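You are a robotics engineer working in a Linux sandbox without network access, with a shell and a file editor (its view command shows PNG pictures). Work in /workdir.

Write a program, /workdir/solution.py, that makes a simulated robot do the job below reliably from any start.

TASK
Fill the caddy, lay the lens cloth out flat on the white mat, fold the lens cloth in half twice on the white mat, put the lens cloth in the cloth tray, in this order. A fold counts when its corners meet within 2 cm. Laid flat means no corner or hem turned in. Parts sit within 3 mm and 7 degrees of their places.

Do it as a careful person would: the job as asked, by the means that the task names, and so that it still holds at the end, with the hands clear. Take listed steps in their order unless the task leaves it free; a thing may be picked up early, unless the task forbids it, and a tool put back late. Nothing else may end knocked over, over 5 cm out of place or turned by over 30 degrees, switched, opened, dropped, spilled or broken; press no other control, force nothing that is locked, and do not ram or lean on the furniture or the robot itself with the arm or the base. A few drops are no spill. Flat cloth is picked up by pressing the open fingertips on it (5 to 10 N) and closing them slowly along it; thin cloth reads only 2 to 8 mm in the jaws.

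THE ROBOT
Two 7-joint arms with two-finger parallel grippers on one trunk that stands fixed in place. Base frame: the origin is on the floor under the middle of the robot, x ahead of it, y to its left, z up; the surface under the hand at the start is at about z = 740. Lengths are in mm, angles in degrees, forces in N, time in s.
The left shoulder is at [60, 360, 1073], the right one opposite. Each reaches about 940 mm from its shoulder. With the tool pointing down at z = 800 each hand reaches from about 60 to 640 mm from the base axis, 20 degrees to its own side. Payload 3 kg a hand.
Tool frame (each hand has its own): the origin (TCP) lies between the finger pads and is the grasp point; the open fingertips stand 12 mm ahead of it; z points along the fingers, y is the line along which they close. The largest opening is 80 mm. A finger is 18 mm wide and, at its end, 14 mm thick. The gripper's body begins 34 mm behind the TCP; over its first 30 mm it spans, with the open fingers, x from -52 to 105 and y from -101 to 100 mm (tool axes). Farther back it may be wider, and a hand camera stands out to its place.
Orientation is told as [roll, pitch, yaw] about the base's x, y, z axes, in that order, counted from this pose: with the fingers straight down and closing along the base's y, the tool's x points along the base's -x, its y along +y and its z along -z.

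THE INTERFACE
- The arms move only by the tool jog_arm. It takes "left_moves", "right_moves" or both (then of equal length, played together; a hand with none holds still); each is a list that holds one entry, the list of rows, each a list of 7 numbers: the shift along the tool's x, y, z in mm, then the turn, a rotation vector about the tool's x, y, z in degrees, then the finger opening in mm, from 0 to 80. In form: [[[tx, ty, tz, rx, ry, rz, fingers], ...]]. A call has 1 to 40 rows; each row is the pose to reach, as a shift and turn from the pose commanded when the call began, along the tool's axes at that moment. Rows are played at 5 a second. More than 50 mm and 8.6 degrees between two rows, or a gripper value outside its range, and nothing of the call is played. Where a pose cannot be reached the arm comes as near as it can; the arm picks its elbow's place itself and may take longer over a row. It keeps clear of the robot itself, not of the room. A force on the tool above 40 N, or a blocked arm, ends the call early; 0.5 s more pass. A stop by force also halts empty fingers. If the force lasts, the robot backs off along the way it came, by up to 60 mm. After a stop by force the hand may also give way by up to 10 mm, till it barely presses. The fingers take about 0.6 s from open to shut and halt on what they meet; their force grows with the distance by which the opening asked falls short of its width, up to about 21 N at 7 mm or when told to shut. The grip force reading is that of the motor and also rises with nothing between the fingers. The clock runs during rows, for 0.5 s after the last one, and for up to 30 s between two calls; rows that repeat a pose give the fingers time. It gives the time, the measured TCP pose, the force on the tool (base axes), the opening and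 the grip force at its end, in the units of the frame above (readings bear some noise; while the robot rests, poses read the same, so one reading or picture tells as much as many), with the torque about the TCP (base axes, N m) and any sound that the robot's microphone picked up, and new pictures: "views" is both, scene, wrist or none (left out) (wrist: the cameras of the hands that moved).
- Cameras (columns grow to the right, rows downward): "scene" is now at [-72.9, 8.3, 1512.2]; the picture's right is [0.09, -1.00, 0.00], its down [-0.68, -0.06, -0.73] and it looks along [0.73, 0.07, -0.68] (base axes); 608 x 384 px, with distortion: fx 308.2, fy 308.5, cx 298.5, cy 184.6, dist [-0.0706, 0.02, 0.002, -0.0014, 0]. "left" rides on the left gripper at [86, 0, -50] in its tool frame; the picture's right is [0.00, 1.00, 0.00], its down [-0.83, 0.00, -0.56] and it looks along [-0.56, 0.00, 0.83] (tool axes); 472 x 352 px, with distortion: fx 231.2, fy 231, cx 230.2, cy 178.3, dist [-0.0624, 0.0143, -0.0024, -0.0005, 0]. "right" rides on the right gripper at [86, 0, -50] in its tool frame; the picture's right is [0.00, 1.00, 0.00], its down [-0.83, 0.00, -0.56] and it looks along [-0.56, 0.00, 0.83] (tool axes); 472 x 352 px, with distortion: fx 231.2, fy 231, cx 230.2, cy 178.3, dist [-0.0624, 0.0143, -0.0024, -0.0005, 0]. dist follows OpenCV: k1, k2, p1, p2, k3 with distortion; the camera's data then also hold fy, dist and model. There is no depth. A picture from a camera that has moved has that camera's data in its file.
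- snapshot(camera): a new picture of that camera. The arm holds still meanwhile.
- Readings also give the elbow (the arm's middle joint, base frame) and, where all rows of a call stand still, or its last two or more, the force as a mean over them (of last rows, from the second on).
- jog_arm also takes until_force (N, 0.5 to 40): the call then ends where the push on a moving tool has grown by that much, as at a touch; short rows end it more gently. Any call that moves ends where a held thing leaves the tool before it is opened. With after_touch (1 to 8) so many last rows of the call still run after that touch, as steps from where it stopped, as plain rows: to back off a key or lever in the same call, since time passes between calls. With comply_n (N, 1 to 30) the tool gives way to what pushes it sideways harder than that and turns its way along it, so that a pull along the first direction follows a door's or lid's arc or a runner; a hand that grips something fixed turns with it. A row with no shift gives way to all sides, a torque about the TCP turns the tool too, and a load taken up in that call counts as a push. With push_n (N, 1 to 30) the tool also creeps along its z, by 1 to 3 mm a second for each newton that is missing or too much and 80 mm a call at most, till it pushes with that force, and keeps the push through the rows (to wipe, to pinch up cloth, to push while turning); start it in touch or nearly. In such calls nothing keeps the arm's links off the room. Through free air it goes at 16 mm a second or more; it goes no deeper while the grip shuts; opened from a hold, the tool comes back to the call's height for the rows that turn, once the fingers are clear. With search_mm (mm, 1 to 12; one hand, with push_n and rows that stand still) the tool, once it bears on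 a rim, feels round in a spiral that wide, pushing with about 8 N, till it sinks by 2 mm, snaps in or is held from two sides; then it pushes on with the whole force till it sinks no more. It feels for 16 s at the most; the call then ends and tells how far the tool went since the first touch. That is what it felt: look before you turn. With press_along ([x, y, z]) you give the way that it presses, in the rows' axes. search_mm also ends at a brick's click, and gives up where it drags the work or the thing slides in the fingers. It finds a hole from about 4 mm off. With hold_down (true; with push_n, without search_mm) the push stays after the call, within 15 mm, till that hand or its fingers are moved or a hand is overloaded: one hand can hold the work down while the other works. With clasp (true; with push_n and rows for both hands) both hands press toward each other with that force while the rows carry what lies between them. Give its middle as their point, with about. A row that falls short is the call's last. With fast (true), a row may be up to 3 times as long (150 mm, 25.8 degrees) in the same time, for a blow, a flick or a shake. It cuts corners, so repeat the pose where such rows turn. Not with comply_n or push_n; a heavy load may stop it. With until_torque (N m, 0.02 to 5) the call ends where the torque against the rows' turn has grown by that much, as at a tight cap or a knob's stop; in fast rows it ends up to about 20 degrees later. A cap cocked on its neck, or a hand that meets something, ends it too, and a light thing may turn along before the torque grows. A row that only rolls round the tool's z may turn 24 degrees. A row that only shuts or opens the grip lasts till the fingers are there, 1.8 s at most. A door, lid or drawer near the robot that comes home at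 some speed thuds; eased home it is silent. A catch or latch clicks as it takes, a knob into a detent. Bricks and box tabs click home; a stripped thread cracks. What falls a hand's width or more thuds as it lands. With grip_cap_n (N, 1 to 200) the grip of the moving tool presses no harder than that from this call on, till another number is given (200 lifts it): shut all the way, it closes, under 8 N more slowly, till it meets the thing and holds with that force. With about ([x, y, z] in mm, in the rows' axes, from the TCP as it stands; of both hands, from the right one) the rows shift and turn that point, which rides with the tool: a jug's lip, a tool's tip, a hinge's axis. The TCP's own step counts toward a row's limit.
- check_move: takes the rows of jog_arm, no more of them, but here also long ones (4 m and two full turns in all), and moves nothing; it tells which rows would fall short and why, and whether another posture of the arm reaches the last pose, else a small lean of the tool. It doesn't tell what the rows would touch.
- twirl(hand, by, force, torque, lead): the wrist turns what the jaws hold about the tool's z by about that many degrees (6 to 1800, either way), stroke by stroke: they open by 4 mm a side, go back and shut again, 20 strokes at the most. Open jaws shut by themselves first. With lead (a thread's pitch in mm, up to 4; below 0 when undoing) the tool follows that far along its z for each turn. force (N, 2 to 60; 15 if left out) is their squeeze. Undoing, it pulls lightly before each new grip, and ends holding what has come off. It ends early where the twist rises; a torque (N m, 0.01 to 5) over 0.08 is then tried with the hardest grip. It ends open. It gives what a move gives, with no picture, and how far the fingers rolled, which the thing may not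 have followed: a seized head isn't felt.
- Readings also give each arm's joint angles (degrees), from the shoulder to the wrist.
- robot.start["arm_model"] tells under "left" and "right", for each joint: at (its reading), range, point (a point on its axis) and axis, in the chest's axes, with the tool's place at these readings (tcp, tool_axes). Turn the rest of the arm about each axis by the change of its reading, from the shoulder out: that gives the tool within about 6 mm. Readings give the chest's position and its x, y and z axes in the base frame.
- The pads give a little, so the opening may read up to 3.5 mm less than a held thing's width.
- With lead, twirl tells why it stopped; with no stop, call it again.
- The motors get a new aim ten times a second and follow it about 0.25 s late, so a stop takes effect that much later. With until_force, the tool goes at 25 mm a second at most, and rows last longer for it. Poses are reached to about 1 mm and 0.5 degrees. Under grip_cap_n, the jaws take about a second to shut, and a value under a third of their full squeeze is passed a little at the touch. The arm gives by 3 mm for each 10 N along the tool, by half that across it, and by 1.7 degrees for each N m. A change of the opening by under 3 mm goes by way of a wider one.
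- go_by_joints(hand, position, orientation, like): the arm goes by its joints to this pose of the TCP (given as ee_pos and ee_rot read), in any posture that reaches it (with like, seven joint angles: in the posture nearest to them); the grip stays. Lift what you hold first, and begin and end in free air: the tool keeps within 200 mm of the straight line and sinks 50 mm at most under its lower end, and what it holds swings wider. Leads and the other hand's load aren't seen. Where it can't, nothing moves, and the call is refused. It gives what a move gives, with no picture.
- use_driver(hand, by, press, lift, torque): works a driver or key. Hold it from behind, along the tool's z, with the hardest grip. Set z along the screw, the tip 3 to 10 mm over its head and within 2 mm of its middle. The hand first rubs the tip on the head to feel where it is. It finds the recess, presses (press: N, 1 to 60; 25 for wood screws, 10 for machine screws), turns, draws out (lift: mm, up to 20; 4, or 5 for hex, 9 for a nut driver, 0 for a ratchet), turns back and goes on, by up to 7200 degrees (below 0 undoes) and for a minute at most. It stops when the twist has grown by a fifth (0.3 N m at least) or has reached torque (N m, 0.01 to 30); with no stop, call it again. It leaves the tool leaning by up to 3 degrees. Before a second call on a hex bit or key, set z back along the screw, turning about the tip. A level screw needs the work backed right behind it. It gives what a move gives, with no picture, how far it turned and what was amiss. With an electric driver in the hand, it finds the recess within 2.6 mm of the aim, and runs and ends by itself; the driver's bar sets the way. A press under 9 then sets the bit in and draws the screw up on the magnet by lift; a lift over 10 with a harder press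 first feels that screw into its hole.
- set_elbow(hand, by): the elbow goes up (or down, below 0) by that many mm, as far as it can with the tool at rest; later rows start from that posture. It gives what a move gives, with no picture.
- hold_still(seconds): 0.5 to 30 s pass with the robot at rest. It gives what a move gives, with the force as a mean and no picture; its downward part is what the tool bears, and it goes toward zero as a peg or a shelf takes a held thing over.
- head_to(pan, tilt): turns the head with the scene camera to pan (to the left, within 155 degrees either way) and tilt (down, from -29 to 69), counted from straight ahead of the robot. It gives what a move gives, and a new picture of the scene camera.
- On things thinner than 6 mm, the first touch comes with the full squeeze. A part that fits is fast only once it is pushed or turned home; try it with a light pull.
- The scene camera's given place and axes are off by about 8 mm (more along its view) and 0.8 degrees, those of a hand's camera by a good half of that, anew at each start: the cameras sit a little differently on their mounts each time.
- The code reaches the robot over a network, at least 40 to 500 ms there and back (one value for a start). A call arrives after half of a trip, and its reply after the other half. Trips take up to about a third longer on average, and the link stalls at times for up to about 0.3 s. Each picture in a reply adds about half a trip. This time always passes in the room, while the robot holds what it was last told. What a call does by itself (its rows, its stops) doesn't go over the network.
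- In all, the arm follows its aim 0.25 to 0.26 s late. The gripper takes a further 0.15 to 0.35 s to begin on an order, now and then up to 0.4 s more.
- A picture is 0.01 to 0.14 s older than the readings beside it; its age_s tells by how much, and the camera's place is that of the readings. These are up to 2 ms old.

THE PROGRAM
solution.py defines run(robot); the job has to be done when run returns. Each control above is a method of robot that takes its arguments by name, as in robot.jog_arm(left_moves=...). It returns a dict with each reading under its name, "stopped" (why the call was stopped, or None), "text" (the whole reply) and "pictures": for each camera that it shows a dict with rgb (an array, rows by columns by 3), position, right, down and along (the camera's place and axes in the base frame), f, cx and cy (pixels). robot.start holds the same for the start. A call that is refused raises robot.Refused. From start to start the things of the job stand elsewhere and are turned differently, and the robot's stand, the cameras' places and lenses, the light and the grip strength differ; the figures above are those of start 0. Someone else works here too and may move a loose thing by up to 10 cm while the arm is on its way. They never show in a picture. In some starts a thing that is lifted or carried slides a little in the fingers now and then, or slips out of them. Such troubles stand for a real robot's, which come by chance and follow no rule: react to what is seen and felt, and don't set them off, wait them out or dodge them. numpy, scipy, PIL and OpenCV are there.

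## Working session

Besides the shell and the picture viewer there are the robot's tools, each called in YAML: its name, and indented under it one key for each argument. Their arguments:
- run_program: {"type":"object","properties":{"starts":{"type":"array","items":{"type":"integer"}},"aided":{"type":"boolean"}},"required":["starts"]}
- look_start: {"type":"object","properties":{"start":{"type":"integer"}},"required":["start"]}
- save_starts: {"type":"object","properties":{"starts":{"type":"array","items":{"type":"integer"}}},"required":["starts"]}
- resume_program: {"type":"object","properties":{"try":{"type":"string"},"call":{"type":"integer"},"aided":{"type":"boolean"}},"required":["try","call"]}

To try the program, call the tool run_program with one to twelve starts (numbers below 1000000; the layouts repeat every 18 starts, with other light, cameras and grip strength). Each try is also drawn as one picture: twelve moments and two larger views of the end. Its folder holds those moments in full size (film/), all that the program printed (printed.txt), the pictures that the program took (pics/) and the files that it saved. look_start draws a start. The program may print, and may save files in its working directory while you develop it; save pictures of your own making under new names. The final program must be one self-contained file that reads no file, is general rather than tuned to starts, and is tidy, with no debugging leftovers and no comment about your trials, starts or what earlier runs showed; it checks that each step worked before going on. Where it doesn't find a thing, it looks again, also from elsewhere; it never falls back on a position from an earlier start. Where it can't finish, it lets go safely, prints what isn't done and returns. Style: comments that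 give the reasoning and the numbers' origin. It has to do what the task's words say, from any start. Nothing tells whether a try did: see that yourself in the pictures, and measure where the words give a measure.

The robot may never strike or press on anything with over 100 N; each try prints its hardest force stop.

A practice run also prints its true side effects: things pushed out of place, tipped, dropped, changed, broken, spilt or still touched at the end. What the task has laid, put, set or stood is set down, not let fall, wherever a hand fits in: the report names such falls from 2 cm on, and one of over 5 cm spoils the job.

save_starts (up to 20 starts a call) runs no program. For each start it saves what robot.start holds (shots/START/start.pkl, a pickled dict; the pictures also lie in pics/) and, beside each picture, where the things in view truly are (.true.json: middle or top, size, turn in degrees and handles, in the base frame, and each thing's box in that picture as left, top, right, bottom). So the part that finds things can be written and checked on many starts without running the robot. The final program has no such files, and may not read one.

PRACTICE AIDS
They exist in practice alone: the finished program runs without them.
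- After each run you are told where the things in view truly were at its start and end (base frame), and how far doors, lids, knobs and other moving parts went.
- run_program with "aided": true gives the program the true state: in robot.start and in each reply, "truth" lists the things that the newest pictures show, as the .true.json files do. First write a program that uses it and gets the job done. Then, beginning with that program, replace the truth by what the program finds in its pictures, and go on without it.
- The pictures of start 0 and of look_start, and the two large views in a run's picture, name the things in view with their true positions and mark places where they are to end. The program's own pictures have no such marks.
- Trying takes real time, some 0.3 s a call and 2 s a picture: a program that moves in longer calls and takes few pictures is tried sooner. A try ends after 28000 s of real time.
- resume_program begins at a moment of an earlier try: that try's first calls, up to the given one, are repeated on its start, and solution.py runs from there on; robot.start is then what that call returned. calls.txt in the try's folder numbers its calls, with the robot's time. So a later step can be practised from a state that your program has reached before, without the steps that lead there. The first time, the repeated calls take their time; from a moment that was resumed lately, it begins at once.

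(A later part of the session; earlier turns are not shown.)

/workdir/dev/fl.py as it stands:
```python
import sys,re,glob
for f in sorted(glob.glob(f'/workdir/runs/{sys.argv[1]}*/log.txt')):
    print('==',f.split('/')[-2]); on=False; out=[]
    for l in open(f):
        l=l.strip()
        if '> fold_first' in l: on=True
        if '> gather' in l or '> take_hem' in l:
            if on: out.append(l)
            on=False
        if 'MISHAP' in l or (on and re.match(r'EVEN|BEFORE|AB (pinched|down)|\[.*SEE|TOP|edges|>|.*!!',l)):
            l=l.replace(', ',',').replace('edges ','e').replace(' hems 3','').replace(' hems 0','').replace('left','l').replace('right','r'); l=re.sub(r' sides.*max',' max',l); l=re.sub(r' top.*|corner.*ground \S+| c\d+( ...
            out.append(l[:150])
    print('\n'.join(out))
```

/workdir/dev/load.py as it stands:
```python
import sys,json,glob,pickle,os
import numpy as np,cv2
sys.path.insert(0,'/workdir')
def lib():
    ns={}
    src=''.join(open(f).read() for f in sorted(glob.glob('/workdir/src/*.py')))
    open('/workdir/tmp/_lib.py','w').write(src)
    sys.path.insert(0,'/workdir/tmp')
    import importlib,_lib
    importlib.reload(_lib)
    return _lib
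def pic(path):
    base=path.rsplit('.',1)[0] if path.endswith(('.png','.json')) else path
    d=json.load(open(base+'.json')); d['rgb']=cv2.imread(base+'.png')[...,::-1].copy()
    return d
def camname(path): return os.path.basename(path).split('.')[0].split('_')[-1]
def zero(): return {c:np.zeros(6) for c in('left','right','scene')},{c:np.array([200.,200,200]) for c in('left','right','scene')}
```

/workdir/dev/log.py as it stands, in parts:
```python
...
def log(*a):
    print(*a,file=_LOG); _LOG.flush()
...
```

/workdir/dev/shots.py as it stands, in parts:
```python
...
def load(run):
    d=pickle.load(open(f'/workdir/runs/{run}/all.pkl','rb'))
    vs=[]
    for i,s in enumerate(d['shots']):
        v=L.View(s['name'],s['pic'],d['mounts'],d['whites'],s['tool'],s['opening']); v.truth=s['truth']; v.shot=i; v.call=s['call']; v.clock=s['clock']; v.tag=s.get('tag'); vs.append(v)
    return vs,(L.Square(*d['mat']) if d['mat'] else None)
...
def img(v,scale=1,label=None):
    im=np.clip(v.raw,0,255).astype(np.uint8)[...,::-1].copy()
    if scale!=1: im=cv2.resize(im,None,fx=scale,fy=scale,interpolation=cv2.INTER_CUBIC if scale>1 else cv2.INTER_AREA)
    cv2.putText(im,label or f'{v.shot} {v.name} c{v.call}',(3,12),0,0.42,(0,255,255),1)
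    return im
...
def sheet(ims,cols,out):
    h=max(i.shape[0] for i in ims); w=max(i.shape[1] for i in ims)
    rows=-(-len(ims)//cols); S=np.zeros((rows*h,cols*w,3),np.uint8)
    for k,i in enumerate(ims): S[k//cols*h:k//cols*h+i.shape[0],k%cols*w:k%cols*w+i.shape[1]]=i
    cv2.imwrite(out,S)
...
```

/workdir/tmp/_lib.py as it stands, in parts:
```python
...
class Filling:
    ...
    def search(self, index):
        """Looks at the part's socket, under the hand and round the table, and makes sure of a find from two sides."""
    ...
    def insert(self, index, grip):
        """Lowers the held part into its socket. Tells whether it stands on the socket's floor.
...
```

run_program:
  starts: [42,37,49,36,46,48,51,52,53,39,41,45]
  aided: true

```text
start 42: the program ran to its end; ended at 782 s after 314 calls; force stops 0; side effects: none; picture: runs/096_start42/film.png
truly, at the start (base frame, mm): air blower middle [689.0, 542.0, 794.0], turned -101.0 degrees; fluid bottle middle [663.0, 451.0, 782.0], turned 97.0 degrees; swab tube middle [717.0, 263.0, 782.0], turned 116.0 degrees; dust brush middle [761.0, 340.0, 775.0], turned 160.0 degrees; tissue pack middle [575.0, 649.0, 770.0], turned -100.0 degrees; lens cloth middle [599.0, -106.0, 760.0], its own corners [[663.0, -75.0, 741.0], [662.0, -163.0, 752.0], [612.0, -182.0, 741.0], [598.0, -16.0, 741.0]], 21% lying open; white mat top [740.0, 200.0, 742.0], turned -90.0 degrees; clean tray top [896.0, -119.0, 744.0], turned -105.0 degrees
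truly, at the end (base frame, mm): air blower middle [809.0, 607.0, 802.0], turned -101.0 degrees; fluid bottle middle [809.0, 553.0, 790.0], turned 112.0 degrees; swab tube middle [809.0, 505.0, 788.0], turned 123.0 degrees; dust brush middle [809.0, 462.0, 781.0], turned 160.0 degrees; tissue pack middle [809.0, 420.0, 778.0], turned 1.0 degrees; lens cloth middle [786.0, 183.0, 743.0], its own corners [[923.0, 44.0, 742.0], [646.0, 50.0, 743.0], [650.0, 317.0, 749.0], [917.0, 317.0, 741.0]], 100% lying open; white mat top [740.0, 200.0, 742.0], turned -90.0 degrees; clean tray top [896.0, -119.0, 744.0], turned -105.0 degrees; caddy middle [809.0, 515.0, 752.0], turned -90.0 degrees; leaflet middle [1056.0, 380.0, 873.0], turned -99.0 degrees
TROUBLE dev time cap

start 37: the program ran to its end; ended at 694 s after 259 calls; force stops 2, the hardest at 40 N; side effects: none; picture: runs/096_start37/film.png
truly, at the start (base frame, mm): air blower middle [585.0, 291.0, 794.0], turned -29.0 degrees; fluid bottle middle [756.0, 276.0, 782.0], turned 165.0 degrees; swab tube middle [618.0, 166.0, 780.0], turned 29.0 degrees; dust brush middle [587.0, 12.0, 773.0], turned -112.0 degrees; tissue pack middle [678.0, 201.0, 770.0], turned -48.0 degrees; lens cloth middle [607.0, -513.0, 756.0], its own corners [[699.0, -506.0, 741.0], [651.0, -594.0, 741.0], [576.0, -590.0, 741.0], [525.0, -395.0, 738.0]], 33% lying open; white mat top [740.0, -200.0, 742.0], turned -90.0 degrees; clean tray top [943.0, -471.0, 744.0], turned -73.0 degrees; caddy middle [810.0, 115.0, 752.0], turned -90.0 degrees
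truly, at the end (base frame, mm): air blower middle [809.0, 207.0, 802.0], turned -28.0 degrees; fluid bottle middle [809.0, 152.0, 790.0], turned -75.0 degrees; swab tube middle [809.0, 105.0, 788.0], turned 28.0 degrees; dust brush middle [809.0, 62.0, 781.0], turned -111.0 degrees; tissue pack middle [809.0, 20.0, 778.0], turned 0.0 degrees; lens cloth middle [624.0, -261.0, 765.0], its own corners [[631.0, -326.0, 748.0], [586.0, -205.0, 748.0], [619.0, -353.0, 745.0], [621.0, -204.0, 743.0]], 19% lying open; white mat top [740.0, -200.0, 742.0], turned -90.0 degrees; cloth tray middle [943.0, -471.0, 750.0], turned -73.0 degrees
TROUBLE dev time cap

start 49: the program ran to its end; ended at 787 s after 334 calls; force stops 0; side effects: none; picture: runs/096_start49/film.png
truly, at the start (base frame, mm): air blower middle [583.0, 677.0, 794.0], turned -127.0 degrees; fluid bottle middle [741.0, 503.0, 782.0], turned -174.0 degrees; swab tube middle [674.0, 491.0, 780.0], turned -142.0 degrees; dust brush middle [605.0, 539.0, 773.0], turned -141.0 degrees; tissue pack middle [674.0, 548.0, 770.0], turned -6.0 degrees; lens cloth middle [558.0, -72.0, 748.0], its own corners [[652.0, -91.0, 741.0], [598.0, -146.0, 740.0], [528.0, -136.0, 692.0], [517.0, 63.0, 727.0]], 30% lying open; white mat top [740.0, 250.0, 742.0], turned -90.0 degrees; clean tray top [836.0, -68.0, 744.0], turned -88.0 degrees; caddy middle [810.0, 565.0, 752.0], turned -90.0 degrees
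truly, at the end (base frame, mm): air blower middle [810.0, 657.0, 802.0], turned -127.0 degrees; fluid bottle middle [810.0, 602.0, 790.0], turned 36.0 degrees; swab tube middle [811.0, 556.0, 788.0], turned -142.0 degrees; dust brush middle [811.0, 513.0, 781.0], turned -126.0 degrees; tissue pack middle [811.0, 470.0, 778.0], turned -180.0 degrees; lens cloth middle [759.0, 195.0, 765.0], its own corners [[748.0, 180.0, 759.0], [753.0, 239.0, 743.0], [716.0, 247.0, 753.0], [673.0, 252.0, 743.0]], 22% lying open; white mat top [740.0, 250.0, 742.0], turned -90.0 degrees; clean tray top [836.0, -68.0, 744.0], turned -88.0 degrees; cloth tray middle [836.0, -68.0, 750.0], turned -88.0 degrees; caddy middle [810.0, 565.0, 752.0], turned -90.0 degrees
TROUBLE dev time cap

start 36: the program ran to its end; ended at 711 s after 290 calls; force stops 0; side effects: none; picture: runs/096_start36/film.png
truly, at the start (base frame, mm): air blower middle [728.0, 377.0, 794.0], turned 11.0 degrees; fluid bottle middle [697.0, 539.0, 782.0], turned 88.0 degrees; swab tube middle [704.0, 437.0, 780.0], turned -103.0 degrees; dust brush middle [677.0, 316.0, 773.0], turned 123.0 degrees; tissue pack middle [609.0, 508.0, 770.0], turned -55.0 degrees; lens cloth middle [636.0, -218.0, 760.0], its own corners [[706.0, -206.0, 741.0], [669.0, -293.0, 753.0], [651.0, -304.0, 744.0], [641.0, -154.0, 741.0]], 22% lying open; white mat top [740.0, 100.0, 742.0], turned -90.0 degrees; clean tray top [850.0, -239.0, 744.0], turned -83.0 degrees; cloth tray middle [850.0, -239.0, 750.0], turned -83.0 degrees; caddy middle [810.0, 415.0, 752.0], turned -90.0 degrees
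truly, at the end (base frame, mm): air blower middle [806.0, 508.0, 802.0], turned 9.0 degrees; fluid bottle middle [806.0, 455.0, 790.0], turned -107.0 degrees; swab tube middle [807.0, 407.0, 788.0], turned -88.0 degrees; dust brush middle [807.0, 365.0, 781.0], turned 124.0 degrees; tissue pack middle [807.0, 322.0, 778.0], turned 1.0 degrees; lens cloth middle [701.0, 135.0, 768.0], its own corners [[768.0, 131.0, 743.0], [675.0, 94.0, 742.0], [712.0, 75.0, 743.0], [782.0, 179.0, 756.0]], 17% lying open; white mat top [740.0, 100.0, 742.0], turned -90.0 degrees; clean tray top [850.0, -239.0, 744.0], turned -83.0 degrees; caddy middle [807.0, 416.0, 752.0], turned -90.0 degrees; leaflet middle [1070.0, 106.0, 873.0], turned -85.0 degrees; cloth tray middle [850.0, -239.0, 750.0], turned -83.0 degrees
TROUBLE dev time cap

start 46: the program ran to its end; ended at 689 s after 323 calls; force stops 0; side effects: none; picture: runs/096_start46/film.png
truly, at the start (base frame, mm): air blower middle [677.0, 337.0, 794.0], turned 39.0 degrees; fluid bottle middle [718.0, 195.0, 784.0], turned 62.0 degrees; swab tube middle [607.0, 350.0, 780.0], turned -153.0 degrees; dust brush middle [572.0, 298.0, 773.0], turned -77.0 degrees; tissue pack middle [614.0, 490.0, 770.0], turned 123.0 degrees; lens cloth middle [613.0, -196.0, 759.0], its own corners [[692.0, -184.0, 741.0], [680.0, -259.0, 755.0], [554.0, -280.0, 741.0], [623.0, -133.0, 743.0]], 25% lying open; white mat top [740.0, 100.0, 742.0], turned -90.0 degrees; clean tray top [924.0, -215.0, 744.0], turned -79.0 degrees; cloth tray middle [924.0, -215.0, 750.0], turned -79.0 degrees
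truly, at the end (base frame, mm): air blower middle [809.0, 507.0, 802.0], turned 39.0 degrees; fluid bottle middle [809.0, 452.0, 790.0], turned 80.0 degrees; swab tube middle [809.0, 405.0, 788.0], turned -152.0 degrees; dust brush middle [809.0, 363.0, 781.0], turned -77.0 degrees; tissue pack middle [809.0, 320.0, 778.0], turned -179.0 degrees; lens cloth middle [737.0, 51.0, 758.0], its own corners [[740.0, 77.0, 751.0], [677.0, 88.0, 743.0], [727.0, 113.0, 743.0], [722.0, 82.0, 758.0]], 28% lying open; white mat top [740.0, 100.0, 742.0], turned -90.0 degrees; clean tray top [924.0, -215.0, 744.0], turned -79.0 degrees; caddy middle [809.0, 415.0, 752.0], turned -90.0 degrees; cloth tray middle [924.0, -215.0, 750.0], turned -79.0 degrees; leaflet middle [1107.0, 176.0, 873.0], turned -93.0 degrees
TROUBLE dev time cap

start 48: the program ran to its end; ended at 676 s after 323 calls; force stops 0; side effects: none; picture: runs/096_start48/film.png
truly, at the start (base frame, mm): air blower middle [698.0, 240.0, 796.0], turned 89.0 degrees; fluid bottle middle [718.0, 556.0, 782.0], turned 122.0 degrees; swab tube middle [598.0, 321.0, 780.0], turned -161.0 degrees; dust brush middle [661.0, 500.0, 773.0], turned 132.0 degrees; tissue pack middle [638.0, 395.0, 770.0], turned 136.0 degrees; lens cloth middle [592.0, -195.0, 758.0], its own corners [[662.0, -225.0, 741.0], [593.0, -281.0, 752.0], [543.0, -256.0, 741.0], [636.0, -142.0, 741.0]], 22% lying open; white mat top [740.0, 100.0, 742.0], turned -90.0 degrees; clean tray top [893.0, -227.0, 744.0], turned -73.0 degrees; cloth tray middle [893.0, -227.0, 750.0], turned -73.0 degrees; caddy middle [810.0, 415.0, 752.0], turned -90.0 degrees
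truly, at the end (base frame, mm): air blower middle [810.0, 507.0, 802.0], turned 89.0 degrees; fluid bottle middle [809.0, 452.0, 790.0], turned -118.0 degrees; swab tube middle [810.0, 406.0, 788.0], turned -161.0 degrees; dust brush middle [810.0, 362.0, 781.0], turned 132.0 degrees; tissue pack middle [809.0, 320.0, 778.0], turned 180.0 degrees; lens cloth middle [649.0, 89.0, 745.0], its own corners [[719.0, -42.0, 746.0], [725.0, -44.0, 744.0], [700.0, 229.0, 743.0], [701.0, 226.0, 743.0]], 49% lying open; white mat top [740.0, 100.0, 742.0], turned -90.0 degrees; caddy middle [809.0, 415.0, 752.0], turned -90.0 degrees; leaflet middle [1088.0, 248.0, 873.0], turned -89.0 degrees; cloth tray middle [893.0, -227.0, 750.0], turned -73.0 degrees
TROUBLE dev time cap

start 51: the program ran to its end; ended at 622 s after 290 calls; force stops 0; side effects: none; picture: runs/096_start51/film.png
truly, at the start (base frame, mm): air blower middle [630.0, 455.0, 794.0], turned 77.0 degrees; fluid bottle middle [603.0, 318.0, 782.0], turned -36.0 degrees; swab tube middle [547.0, 317.0, 780.0], turned -40.0 degrees; dust brush middle [731.0, 546.0, 773.0], turned 77.0 degrees; tissue pack middle [639.0, 193.0, 772.0], turned 1.0 degrees; lens cloth middle [619.0, -207.0, 765.0], its own corners [[698.0, -192.0, 741.0], [678.0, -273.0, 752.0], [564.0, -265.0, 741.0], [623.0, -115.0, 741.0]], 22% lying open; white mat top [740.0, 100.0, 742.0], turned -90.0 degrees; clean tray top [854.0, -208.0, 744.0], turned -87.0 degrees; cloth tray middle [854.0, -208.0, 750.0], turned -87.0 degrees
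truly, at the end (base frame, mm): air blower middle [807.0, 508.0, 802.0], turned 77.0 degrees; fluid bottle middle [808.0, 454.0, 790.0], turned -156.0 degrees; swab tube middle [807.0, 406.0, 788.0], turned -39.0 degrees; dust brush middle [807.0, 364.0, 781.0], turned 46.0 degrees; tissue pack middle [807.0, 321.0, 778.0], turned 1.0 degrees; lens cloth middle [860.0, -207.0, 748.0], its own corners [[793.0, -137.0, 746.0], [792.0, -150.0, 747.0], [798.0, -148.0, 748.0], [797.0, -137.0, 745.0]], 27% lying open; white mat top [740.0, 100.0, 742.0], turned -90.0 degrees; clean tray top [856.0, -207.0, 744.0], turned -87.0 degrees

start 52: the program ran to its end; ended at 651 s after 312 calls; force stops 0; side effects: none; picture: runs/096_start52/film.png
truly, at the start (base frame, mm): air blower middle [692.0, 411.0, 794.0], turned -64.0 degrees; fluid bottle middle [668.0, 549.0, 782.0], turned -121.0 degrees; swab tube middle [655.0, 301.0, 780.0], turned 85.0 degrees; dust brush middle [741.0, 160.0, 775.0], turned 176.0 degrees; tissue pack middle [695.0, 341.0, 770.0], turned -177.0 degrees; lens cloth middle [609.0, -225.0, 757.0], its own corners [[692.0, -250.0, 741.0], [596.0, -316.0, 752.0], [563.0, -292.0, 741.0], [581.0, -95.0, 764.0]], 33% lying open; white mat top [740.0, 100.0, 742.0], turned -90.0 degrees; clean tray top [851.0, -208.0, 744.0], turned -90.0 degrees; cloth tray middle [851.0, -208.0, 750.0], turned -90.0 degrees; caddy middle [810.0, 415.0, 752.0], turned -90.0 degrees
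truly, at the end (base frame, mm): air blower middle [809.0, 508.0, 802.0], turned -64.0 degrees; fluid bottle middle [809.0, 454.0, 790.0], turned -121.0 degrees; swab tube middle [809.0, 407.0, 788.0], turned 85.0 degrees; dust brush middle [809.0, 363.0, 781.0], turned 175.0 degrees; tissue pack middle [808.0, 321.0, 778.0], turned 180.0 degrees; lens cloth middle [688.0, 125.0, 758.0], its own corners [[711.0, 85.0, 774.0], [728.0, 142.0, 743.0], [721.0, 156.0, 743.0], [722.0, 102.0, 766.0]], 19% lying open; white mat top [740.0, 100.0, 742.0], turned -90.0 degrees; clean tray top [851.0, -208.0, 744.0], turned -90.0 degrees; cloth tray middle [851.0, -208.0, 750.0], turned -90.0 degrees; caddy middle [809.0, 415.0, 752.0], turned -90.0 degrees; leaflet middle [1092.0, 103.0, 873.0], turned -94.0 degrees
TROUBLE dev time cap

start 53: the program ran to its end; ended at 666 s after 294 calls; force stops 0; side effects: none; picture: runs/096_start53/film.png
truly, at the start (base frame, mm): air blower middle [682.0, 495.0, 794.0], turned -118.0 degrees; fluid bottle middle [676.0, 635.0, 782.0], turned -168.0 degrees; swab tube middle [599.0, 662.0, 780.0], turned 167.0 degrees; dust brush middle [684.0, 409.0, 773.0], turned -141.0 degrees; tissue pack middle [731.0, 347.0, 772.0], turned -32.0 degrees; lens cloth middle [597.0, -124.0, 755.0], its own corners [[684.0, -75.0, 745.0], [677.0, -165.0, 741.0], [561.0, -179.0, 741.0], [513.0, -46.0, 703.0]], 30% lying open; white mat top [740.0, 200.0, 742.0], turned -90.0 degrees; clean tray top [866.0, -139.0, 744.0], turned -68.0 degrees; cloth tray middle [866.0, -139.0, 750.0], turned -68.0 degrees
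truly, at the end (base frame, mm): air blower middle [810.0, 607.0, 802.0], turned -118.0 degrees; fluid bottle middle [811.0, 553.0, 790.0], turned -168.0 degrees; swab tube middle [810.0, 506.0, 788.0], turned 168.0 degrees; dust brush middle [810.0, 463.0, 781.0], turned -141.0 degrees; tissue pack middle [811.0, 420.0, 778.0], turned 1.0 degrees; lens cloth middle [864.0, -151.0, 749.0], its own corners [[772.0, -125.0, 747.0], [778.0, -140.0, 747.0], [778.0, -137.0, 747.0], [776.0, -121.0, 746.0]], 26% lying open; white mat top [740.0, 200.0, 742.0], turned -90.0 degrees; clean tray top [864.0, -138.0, 744.0], turned -68.0 degrees

start 39: the program ran to its end; ended at 652 s after 316 calls; force stops 0; side effects: none; picture: runs/096_start39/film.png
truly, at the start (base frame, mm): air blower middle [641.0, 382.0, 795.0], turned -2.0 degrees; fluid bottle middle [738.0, 602.0, 782.0], turned -110.0 degrees; swab tube middle [682.0, 479.0, 780.0], turned 5.0 degrees; dust brush middle [744.0, 401.0, 773.0], turned -40.0 degrees; tissue pack middle [574.0, 432.0, 770.0], turned 60.0 degrees; lens cloth middle [578.0, -101.0, 754.0], its own corners [[684.0, -131.0, 741.0], [614.0, -177.0, 740.0], [546.0, -177.0, 741.0], [555.0, -40.0, 761.0]], 33% lying open; white mat top [740.0, 200.0, 742.0], turned -90.0 degrees; clean tray top [893.0, -94.0, 744.0], turned -97.0 degrees
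truly, at the end (base frame, mm): air blower middle [817.0, 603.0, 802.0], turned 9.0 degrees; fluid bottle middle [828.0, 551.0, 790.0], turned 6.0 degrees; swab tube middle [837.0, 505.0, 788.0], turned 16.0 degrees; dust brush middle [845.0, 462.0, 781.0], turned -30.0 degrees; tissue pack middle [853.0, 420.0, 778.0], turned 12.0 degrees; lens cloth middle [886.0, -101.0, 749.0], its own corners [[825.0, -28.0, 745.0], [821.0, -41.0, 750.0], [831.0, -36.0, 749.0], [830.0, -27.0, 745.0]], 24% lying open; white mat top [740.0, 200.0, 742.0], turned -90.0 degrees; clean tray top [892.0, -93.0, 744.0], turned -97.0 degrees

start 41: the program ran to its end; ended at 675 s after 289 calls; force stops 0; side effects: none; picture: runs/096_start41/film.png
truly, at the start (base frame, mm): air blower middle [642.0, 668.0, 794.0], turned 35.0 degrees; fluid bottle middle [718.0, 495.0, 782.0], turned -126.0 degrees; swab tube middle [817.0, 311.0, 782.0], turned 170.0 degrees; dust brush middle [635.0, 468.0, 773.0], turned 99.0 degrees; tissue pack middle [720.0, 579.0, 770.0], turned 85.0 degrees; lens cloth middle [632.0, -142.0, 761.0], its own corners [[696.0, -126.0, 741.0], [677.0, -214.0, 749.0], [604.0, -226.0, 750.0], [635.0, -77.0, 741.0]], 21% lying open; white mat top [740.0, 200.0, 742.0], turned -90.0 degrees; clean tray top [903.0, -111.0, 744.0], turned -86.0 degrees; caddy middle [810.0, 515.0, 752.0], turned -90.0 degrees
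truly, at the end (base frame, mm): air blower middle [809.0, 607.0, 802.0], turned 35.0 degrees; fluid bottle middle [809.0, 553.0, 790.0], turned -141.0 degrees; swab tube middle [808.0, 505.0, 788.0], turned 170.0 degrees; dust brush middle [808.0, 462.0, 781.0], turned 99.0 degrees; tissue pack middle [807.0, 419.0, 778.0], turned -180.0 degrees; lens cloth middle [908.0, -114.0, 753.0], its own corners [[842.0, -62.0, 745.0], [836.0, -68.0, 745.0], [833.0, -48.0, 745.0], [849.0, -54.0, 748.0]], 25% lying open; white mat top [740.0, 200.0, 742.0], turned -90.0 degrees; clean tray top [903.0, -108.0, 744.0], turned -86.0 degrees

start 45: the program ran to its end; ended at 611 s after 276 calls; force stops 0; side effects: none; picture: runs/096_start45/film.png
truly, at the start (base frame, mm): air blower middle [686.0, 701.0, 794.0], turned -22.0 degrees; fluid bottle middle [611.0, 430.0, 782.0], turned -49.0 degrees; swab tube middle [623.0, 284.0, 782.0], turned 68.0 degrees; dust brush middle [719.0, 583.0, 773.0], turned -35.0 degrees; tissue pack middle [660.0, 514.0, 770.0], turned 3.0 degrees; lens cloth middle [603.0, -108.0, 763.0], its own corners [[679.0, -91.0, 741.0], [643.0, -170.0, 741.0], [564.0, -191.0, 792.0], [600.0, 3.0, 741.0]], 21% lying open; white mat top [740.0, 200.0, 742.0], turned -90.0 degrees; clean tray top [885.0, -116.0, 744.0], turned -92.0 degrees; cloth tray middle [885.0, -116.0, 750.0], turned -92.0 degrees
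truly, at the end (base frame, mm): air blower middle [808.0, 607.0, 802.0], turned -23.0 degrees; fluid bottle middle [808.0, 553.0, 790.0], turned 11.0 degrees; swab tube middle [808.0, 506.0, 788.0], turned 68.0 degrees; dust brush middle [808.0, 463.0, 781.0], turned 25.0 degrees; tissue pack middle [807.0, 421.0, 778.0], turned 0.0 degrees; lens cloth middle [717.0, 220.0, 767.0], its own corners [[799.0, 195.0, 743.0], [722.0, 172.0, 755.0], [743.0, 172.0, 772.0], [784.0, 240.0, 743.0]], 20% lying open; white mat top [740.0, 200.0, 742.0], turned -90.0 degrees; caddy middle [808.0, 515.0, 752.0], turned -90.0 degrees; cloth tray middle [885.0, -116.0, 750.0], turned -92.0 degrees; leaflet middle [1099.0, 302.0, 873.0], turned -95.0 degrees
TROUBLE dev time cap
```

```bash
cd /workdir && python3 dev/fl.py 096 | grep -v "EVEN\|BEFORE" | cut -c1-160
```

```text
== 096_start36
> fold_first c173
AB pinched #48 c184 465s x [615,608,845,846] y [223,-55,-60,215] z [6,2,1,13] max 365 h 18 l w2.1 r w1.9
AB down #49 c189 476s x [725,724,723,720] y [223,-55,-54,219] z [1,1,2,14] max 278 h 27 l w2.1 r w1.9
[487s] SEE 50 a0.478 at [657,84] t0 [140,278] blunt 12  TRUE [[725,223],[724,-55],[723,-54],[720,219]] max 278
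> fold_second c193
e[[-0.5,-1.0],[-0.5,-1.0]]
e[[2.5,2.5],[2.5,2.5]]
e[[2.0,2.5],[-15.0,-15.0]]
AB pinched #57 c225 546s x [728,730,724,711] y [205,-37,-35,201] z [1,1,2,14] max 242 h 24 l w3.1 r w1.7
AB down #58 c230 558s x [728,696,688,715] y [203,195,186,203] z [1,1,1,12] max 43 h 30 l w3.0 r w1.7
[577s] SEE 59 a0.261 at [656,125] t2 [150,159] blunt 26  TRUE [[728,201],[696,194],[690,184],[720,196]] max 42
> gather c235
== 096_start37
MISHAP c125 in hold_neighbours: the cloth is not in the fingers [2.0,0.0]
MISHAP c140 in take_lowest: the cloth is not in the fingers [79.8,0.7]
MISHAP c140 in hold_diagonal: the cloth is not in the fingers [79.8,0.7]
MISHAP c151 in take_lowest: the cloth is not in the fingers [79.8,0.0]
MISHAP c151 in hold_diagonal: the cloth is not in the fingers [79.8,0.0]
MISHAP c161 in take_lowest: the cloth is not in the fingers [79.8,0.0]
MISHAP c161 in hold_diagonal: the cloth is not in the fingers [79.8,0.0]
MISHAP c171 in take_lowest: the cloth is not in the fingers [79.8,0.0]
MISHAP c171 in hold_diagonal: the cloth is not in the fingers [79.8,0.0]
MISHAP c181 in take_lowest: the cloth is not in the fingers [79.8,0.3]
MISHAP c181 in hold_diagonal: the cloth is not in the fingers [79.8,0.3]
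MISHAP c191 in take_lowest: the cloth is not in the fingers [79.8,0.0]
MISHAP c191 in hold_diagonal: the cloth is not in the fingers [79.8,0.0]
MISHAP c203 in take_lowest: the cloth is not in the fingers [79.8,0.9]
MISHAP c203 in hold_diagonal: the cloth is not in the fingers [79.8,0.9]
MISHAP c213 in take_lowest: the cloth is not in the fingers [79.8,0.0]
MISHAP c213 in hold_diagonal: the cloth is not in the fingers [79.8,0.0]
MISHAP c223 in take_lowest: the cloth is not in the fingers [79.8,0.0]
MISHAP c223 in hold_diagonal: the cloth is not in the fingers [79.8,0.0]
MISHAP c233 in take_lowest: the cloth is not in the fingers [79.8,0.3]
MISHAP c233 in hold_diagonal: the cloth is not in the fingers [79.8,0.3]
MISHAP c245 in take_lowest: the cloth is not in the fingers [79.8,0.3]
MISHAP c245 in hold_diagonal: the cloth is not in the fingers [79.8,0.3]
== 096_start39
> fold_first c206
[444s] !! jog_arm stopped: stopped in row 13 (l hand): the held thing l the tool; the commanded pose is now the measured one
AB pinched #60 c216 445s x [612,617,853,846] y [43,321,317,40] z [1,1,1,1] max 365 h 18 l w2.0 r w2.0
AB down #61 c221 455s x [723,724,725,723] y [43,320,320,46] z [1,2,3,1] max 277 h 28 l w2.0 r w2.0
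[464s] SEE 62 a0.479 at [657,182] t0 [140,278] blunt 10  TRUE [[723,43],[724,320],[725,320],[723,46]] max 277
> fold_second c225
e[[1.0,0.5],[1.0,0.5]]
e[[5.0,4.5],[5.0,4.5]]
e[[4.0,3.5],[-14.0,-14.5]]
AB pinched #69 c259 522s x [723,720,702,711] y [60,303,299,62] z [1,5,2,2] max 243 h 37 l w3.6 r w1.9
AB down #70 c264 533s x [720,717,693,718] y [303,308,304,297] z [2,7,4,1] max 27 h 34 l w3.5 r w1.9
[545s] SEE 71 a0.239 at [654,232] t3 [140,145] blunt 35  TRUE [[719,303],[715,306],[698,300],[717,297]] max 21
TOP 72 c271  i1 x [2,-2,-19,0] y [-1,2,-3,-7] z [2,7,3,1] max 21 est 20 3
TOP 73 c280  i1 x [2,-1,-3,0] y [-1,2,-4,-7] z [2,7,5,1] max 11 est 6 3
> stow c280
> slide_tray c282
[590s] SEE 76 a0.236 at [653,232] t2 [141,146] blunt 38  TRUE [[719,303],[716,306],[714,299],[717,297]] max 11
[619s] SEE 77 a0.220 at [655,-116] t-30 [142,143] blunt 27  TRUE [[634,-22],[624,-30],[636,-31],[639,-23]] max 17
TOP 78 c304  i1 x [3,-9,-4,4] y [1,5,-6,-4] z [1,6,5,1] max 17 est 8 2
> slide_tray c306
== 096_start41
> fold_first c185
AB pinched #52 c198 460s x [839,605,611,846] y [40,43,321,311] z [1,1,1,1] max 362 h 20 l w2.0 r w2.2
AB down #53 c203 471s x [722,726,724,725] y [48,45,322,318] z [2,1,1,2] max 277 h 28 l w2.0 r w2.2
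[481s] SEE 54 a0.475 at [661,183] t0 [140,280] blunt 16  TRUE [[722,48],[726,45],[724,322],[725,318]] max 277
> fold_second c207
e[[2.5,2.5],[2.5,2.5]]
e[[0.0,0.5],[0.0,0.5]]
e[[-1.0,-2.0],[-16.5,-14.5]]
AB pinched #61 c241 548s x [719,734,729,711] y [66,64,301,297] z [2,1,1,2] max 237 h 38 l w2.6 r w1.9
AB down #62 c246 560s x [703,710,726,716] y [290,300,304,300] z [1,1,1,3] max 27 h 32 l w2.7 r w1.9
[574s] SEE 63 a0.240 at [661,230] t3 [137,149] blunt 21  TRUE [[703,290],[711,300],[726,303],[719,294]] max 26
TOP 64 c253  i3 x [-19,-10,5,-3] y [-9,0,2,-6] z [1,1,1,3] max 26 est 9 2
> stow c253
> slide_tray c255
[609s] SEE 67 a0.241 at [661,229] t2 [137,149] blunt 25  TRUE [[703,290],[711,300],[726,303],[719,294]] max 26
[639s] SEE 68 a0.236 at [662,-120] t-32 [150,150] blunt 34  TRUE [[642,-37],[635,-37],[646,-20],[653,-36]] max 20
TOP 69 c277  i3 x [-12,-16,5,-5] y [-5,1,1,-14] z [1,1,1,4] max 20 est 14 3
> slide_tray c279
== 096_start42

== 096_start45
> fold_first c187
[459s] !! jog_arm stopped: stopped in row 10 (l hand): the held thing l the tool; the commanded pose is now the measured one
AB pinched #52 c206 463s x [615,610,852,856] y [321,44,38,316] z [1,1,1,1] max 369 h 18 l w1.9 r w2.1
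AB down #53 c211 474s x [723,724,725,725] y [323,47,45,323] z [3,1,2,4] max 278 h 27 l w1.9 r w2.1
[483s] SEE 54 a0.478 at [657,184] t0 [140,278] blunt 10  TRUE [[723,323],[725,47],[725,45],[725,323]] max 278
> fold_second c215
e[[-1.0,-1.0],[-1.0,-1.0]]
e[[0.5,1.0],[0.5,1.0]]
e[[0.0,0.0],[-15.5,-17.5]]
AB pinched #61 c241 530s x [735,720,707,731] y [305,66,64,303] z [5,1,2,5] max 243 h 31 l w2.8 r w1.7
AB down #62 c246 541s x [737,705,698,730] y [305,301,294,305] z [5,2,1,5] max 41 h 29 l w2.9 r w1.6
[554s] SEE 63 a0.242 at [663,236] t-4 [144,157] blunt 28  TRUE [[740,303],[706,301],[699,291],[734,302]] max 43
> gather c251
== 096_start46

== 096_start48
MISHAP c177 in hold_neighbours: the cloth is not in the fingers [0.0,1.4]
> fold_first c272
AB pinched #73 c284 615s x [848,611,616,855] y [-62,-58,221,215] z [1,1,1,1] max 366 h 17 l w1.8 r w2.2
AB down #74 c289 624s x [727,727,701,726] y [-54,-44,228,223] z [2,1,1,1] max 283 h 26 l w1.8 r w2.2
[633s] SEE 75 a0.457 at [655,88] t2 [139,277] blunt 17  TRUE [[725,-48],[726,-44],[700,228],[712,228]] max 277
> fold_second c293
e[[9.0,10.0],[9.0,10.0]]
e[[1.0,1.0],[1.0,1.0]]
e[[-4.5,-7.0],[-15.0,-17.0]]
e[[-4.0,-6.5],[-19.5,-21.0]]
== 096_start49

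== 096_start51
> fold_first c178
AB pinched #48 c189 406s x [619,614,851,855] y [-58,221,226,-51] z [1,1,1,1] max 367 h 18 l w2.0 r w1.8
AB down #49 c194 416s x [723,723,723,723] y [-58,220,221,-55] z [1,1,2,2] max 279 h 27 l w2.0 r w1.8
[424s] SEE 50 a0.482 at [655,82] t0 [140,278] blunt 10  TRUE [[723,-58],[723,220],[723,221],[723,-55]] max 279
> fold_second c198
e[[0.0,-0.5],[0.0,-0.5]]
e[[2.5,3.0],[2.5,3.0]]
e[[1.5,2.0],[-16.5,-16.0]]
AB pinched #57 c230 481s x [731,727,723,723] y [-38,203,199,-35] z [3,1,2,3] max 241 h 22 l w3.4 r w1.4
AB down #58 c235 492s x [737,726,724,729] y [203,209,207,195] z [1,2,4,1] max 14 h 29 l w3.7 r w1.4
[509s] SEE 59 a0.246 at [656,140] t-4 [151,142] blunt 22  TRUE [[737,201],[724,207],[723,204],[729,194]] max 15
TOP 60 c243  i2 x [5,-9,-9,-3] y [1,6,3,-6] z [1,3,4,1] max 15 est 15 2
TOP 61 c252  i1 x [5,-7,-2,-3] y [1,5,-1,-6] z [1,3,3,1] max 13 est 6 2
> stow c252
> slide_tray c254
[557s] SEE 64 a0.242 at [659,138] t-5 [143,143] blunt 17  TRUE [[737,201],[726,206],[730,199],[729,194]] max 13
[590s] SEE 65 a0.241 at [662,-217] t-34 [144,149] blunt 23  TRUE [[649,-119],[640,-128],[646,-130],[651,-122]] max 13
TOP 66 c277  i2 x [3,-9,-8,2] y [1,4,-2,-2] z [2,3,4,1] max 13 est 13 4
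> slide_tray c279
== 096_start52
> fold_first c173
AB pinched #48 c188 410s x [617,617,852,850] y [-58,220,222,-52] z [1,1,1,1] max 366 h 18 l w2.2 r w1.9
AB down #49 c193 420s x [725,724,726,712] y [-57,221,222,-44] z [1,1,2,1] max 279 h 26 l w2.2 r w1.9
[429s] SEE 50 a0.483 at [657,83] t0 [140,280] blunt 10  TRUE [[725,-57],[724,221],[726,222],[712,-44]] max 279
> fold_second c197
e[[0.0,-0.5],[0.0,-0.5]]
e[[1.5,1.5],[1.5,1.5]]
e[[1.0,0.5],[-16.5,-14.5]]
[480s] !! jog_arm stopped: stopped in row 13 (r hand): the held thing l the tool; the commanded pose is now the measured one
AB pinched #57 c227 482s x [728,734,729,710] y [-37,202,199,-30] z [3,1,2,2] max 239 h 29 l w2.8 r w1.5
AB down #58 c232 493s x [728,716,708,712] y [199,206,205,183] z [3,14,11,9] max 24 h 32 l w2.9 r w1.5
[507s] SEE 59 a0.252 at [651,128] t2 [153,146] blunt 34  TRUE [[725,197],[710,201],[705,198],[709,179]] max 25
> gather c237
== 096_start53
> fold_first c189
AB pinched #52 c203 455s x [618,602,839,853] y [43,321,332,58] z [1,1,1,1] max 364 h 18 l w2.0 r w2.2
AB down #53 c208 466s x [723,726,726,724] y [43,321,321,48] z [1,1,2,1] max 278 h 27 l w2.0 r w2.2
[476s] SEE 54 a0.478 at [657,182] t0 [140,278] blunt 12  TRUE [[722,42],[726,321],[725,321],[724,48]] max 279
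> fold_second c212
e[[0.5,0.0],[0.5,0.0]]
e[[3.0,3.5],[3.0,3.5]]
e[[2.0,2.5],[-9.0,-8.5]]
e[[2.0,2.5],[-12.0,-12.0]]
AB pinched #62 c244 532s x [724,730,725,714] y [62,304,301,62] z [1,1,2,2] max 243 h 22 l w3.3 r w2.3
AB down #63 c249 544s x [729,720,718,725] y [301,306,306,293] z [2,3,4,1] max 15 h 28 l w3.5 r w2.3
[557s] SEE 64 a0.241 at [654,235] t-1 [144,142] blunt 28  TRUE [[729,299],[721,304],[721,302],[725,291]] max 14
TOP 65 c256  i2 x [6,-2,-2,2] y [0,5,3,-8] z [2,3,4,1] max 14 est 8 10
> stow c256
> slide_tray c258
[597s] SEE 68 a0.242 at [655,235] t-2 [144,142] blunt 25  TRUE [[729,299],[721,304],[721,302],[725,291]] max 14
[627s] SEE 69 a0.244 at [654,-123] t-25 [145,146] blunt 23  TRUE [[621,-28],[612,-42],[615,-40],[627,-30]] max 19
TOP 70 c281  i0 x [1,-15,-12,2] y [3,5,3,-3] z [3,3,3,2] max 19 est 14 2
> slide_tray c283
```

```bash
cd /workdir && for s in 36 45 41 52 39 51 53; do echo == $s; grep -A40 "> fold_second" runs/096_start$s/log.txt | grep "at24\|BEFORE\|EVEN\|pinched" | head -9| cut -c1-150; done; cat > tmp/p24.py <<'E'
import sys,re; sys.path.insert(0,'/workdir/dev')
from shots import *
ims=[]
for s in sys.argv[2:]:
    run=f'{sys.argv[1]}_start{s}'; vs,_=load(run); t=open(f'/workdir/runs/{run}/log.txt').read()
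    i=int(re.search(r'AB at24 #(\d+)',t)[1])
    for k in (i-2,i-1): ims.append(img(vs[k],1,f'{s} {vs[k].name} w{vs[k].opening:.0f}'))
sheet(ims,4,'/workdir/tmp/a.png')
E
python3 tmp/p24.py 096 36 45 41 52 51 53
```

```text
== 36
  EVEN left -0.06 -0.07 +0.04 F 7.3
  EVEN left +0.14 -0.06 -0.07 -0.09 +0.15 -0.04 F 7.5
  BEFORE l -0.04 F7.5 r -0.05 F3.5 534s
AB at24 #56 c222 540s x [728, 727, 723, 711] y [213, -44, -43, 208] z [1, 1, 2, 14] max 257 h 21
  BEFORE l -0.02 F7.1 r -0.05 F2.8 540s
AB pinched #57 c225 546s x [728, 730, 724, 711] y [205, -37, -35, 201] z [1, 1, 2, 14] max 242 h 24 l w3.1 r w1.7
== 45
  EVEN left -0.05 F 6.2
  EVEN left -0.00 F 8.3
  BEFORE l -0.00 F8.3 r +0.06 F3.2 517s
AB at24 #60 c238 524s x [731, 725, 721, 725] y [311, 62, 58, 311] z [4, 1, 2, 4] max 253 h 18
  BEFORE l -0.02 F4.1 r -0.08 F2.5 524s
AB pinched #61 c241 530s x [735, 720, 707, 731] y [305, 66, 64, 303] z [5, 1, 2, 5] max 243 h 31 l w2.8 r w1.7
== 41
  EVEN left -0.13 +0.16 +0.07 -0.18 -0.03 F 7.5
  EVEN left +0.06 +0.05 F 7.4
  BEFORE l +0.05 F7.4 r -0.01 F-0.3 520s
AB at24 #60 c234 527s x [722, 732, 733, 723] y [58, 55, 308, 306] z [2, 1, 1, 2] max 253 h 18
  BEFORE l -0.04 F5.4 r +0.01 F0.4 527s
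  BEFORE r -0.05 F5.2 542s
AB pinched #61 c241 548s x [719, 734, 729, 711] y [66, 64, 301, 297] z [2, 1, 1, 2] max 237 h 38 l w2.6 r w1.9
== 52
  EVEN left -0.03 F 7.3
  EVEN left +0.04 F 7.5
  BEFORE l +0.04 F7.5 r -0.00 F0.0 460s
AB at24 #56 c219 465s x [731, 732, 730, 718] y [-47, 211, 210, -39] z [1, 1, 2, 2] max 258 h 17
  BEFORE l +0.11 F6.5 r +0.00 F-0.2 465s
  BEFORE r +0.02 F5.4 474s
AB pinched #57 c227 482s x [728, 734, 729, 710] y [-37, 202, 199, -30] z [3, 1, 2, 2] max 239 h 29 l w2.8 r w1.5
== 39
  EVEN left -0.06 +0.08 +0.10 -0.11 -0.04 F 6.4
  EVEN left +0.05 F 7.0
  BEFORE l +0.05 F7.0 r +0.03 F1.3 499s
AB at24 #68 c252 503s x [727, 728, 729, 723] y [50, 314, 311, 53] z [1, 3, 3, 2] max 264 h 16
  BEFORE l +0.05 F5.9 r +0.02 F-0.2 503s
  BEFORE r +0.02 F5.3 516s
AB pinched #69 c259 522s x [723, 720, 702, 711] y [60, 303, 299, 62] z [1, 5, 2, 2] max 243 h 37 l w3.6 r w1.9
== 51
  EVEN left -0.08 -0.12 -0.03 F 7.1
  EVEN left +0.13 +0.05 F 6.7
  BEFORE l +0.05 F6.7 r -0.04 F2.5 457s
AB at24 #56 c223 462s x [728, 730, 728, 723] y [-47, 208, 207, -44] z [1, 1, 2, 2] max 255 h 17
  BEFORE l +0.01 F5.5 r -0.01 F0.3 462s
  BEFORE r +0.03 F7.1 475s
AB pinched #57 c230 481s x [731, 727, 723, 723] y [-38, 203, 199, -35] z [3, 1, 2, 3] max 241 h 22 l w3.4 r w1.4
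== 53
  EVEN left +0.02 F 7.0
  EVEN left -0.12 -0.01 F 7.4
  EVEN left +0.06 F 6.4
  BEFORE l +0.06 F6.4 r +0.01 F2.9 517s
AB at24 #61 c241 523s x [726, 730, 728, 719] y [52, 313, 313, 55] z [1, 1, 2, 2] max 261 h 16
  BEFORE l +0.08 F5.3 r -0.03 F1.3 523s
AB pinched #62 c244 532s x [724, 730, 725, 714] y [62, 304, 301, 62] z [1, 1, 2, 2] max 243 h 22 l w3.3 r w2.3
```

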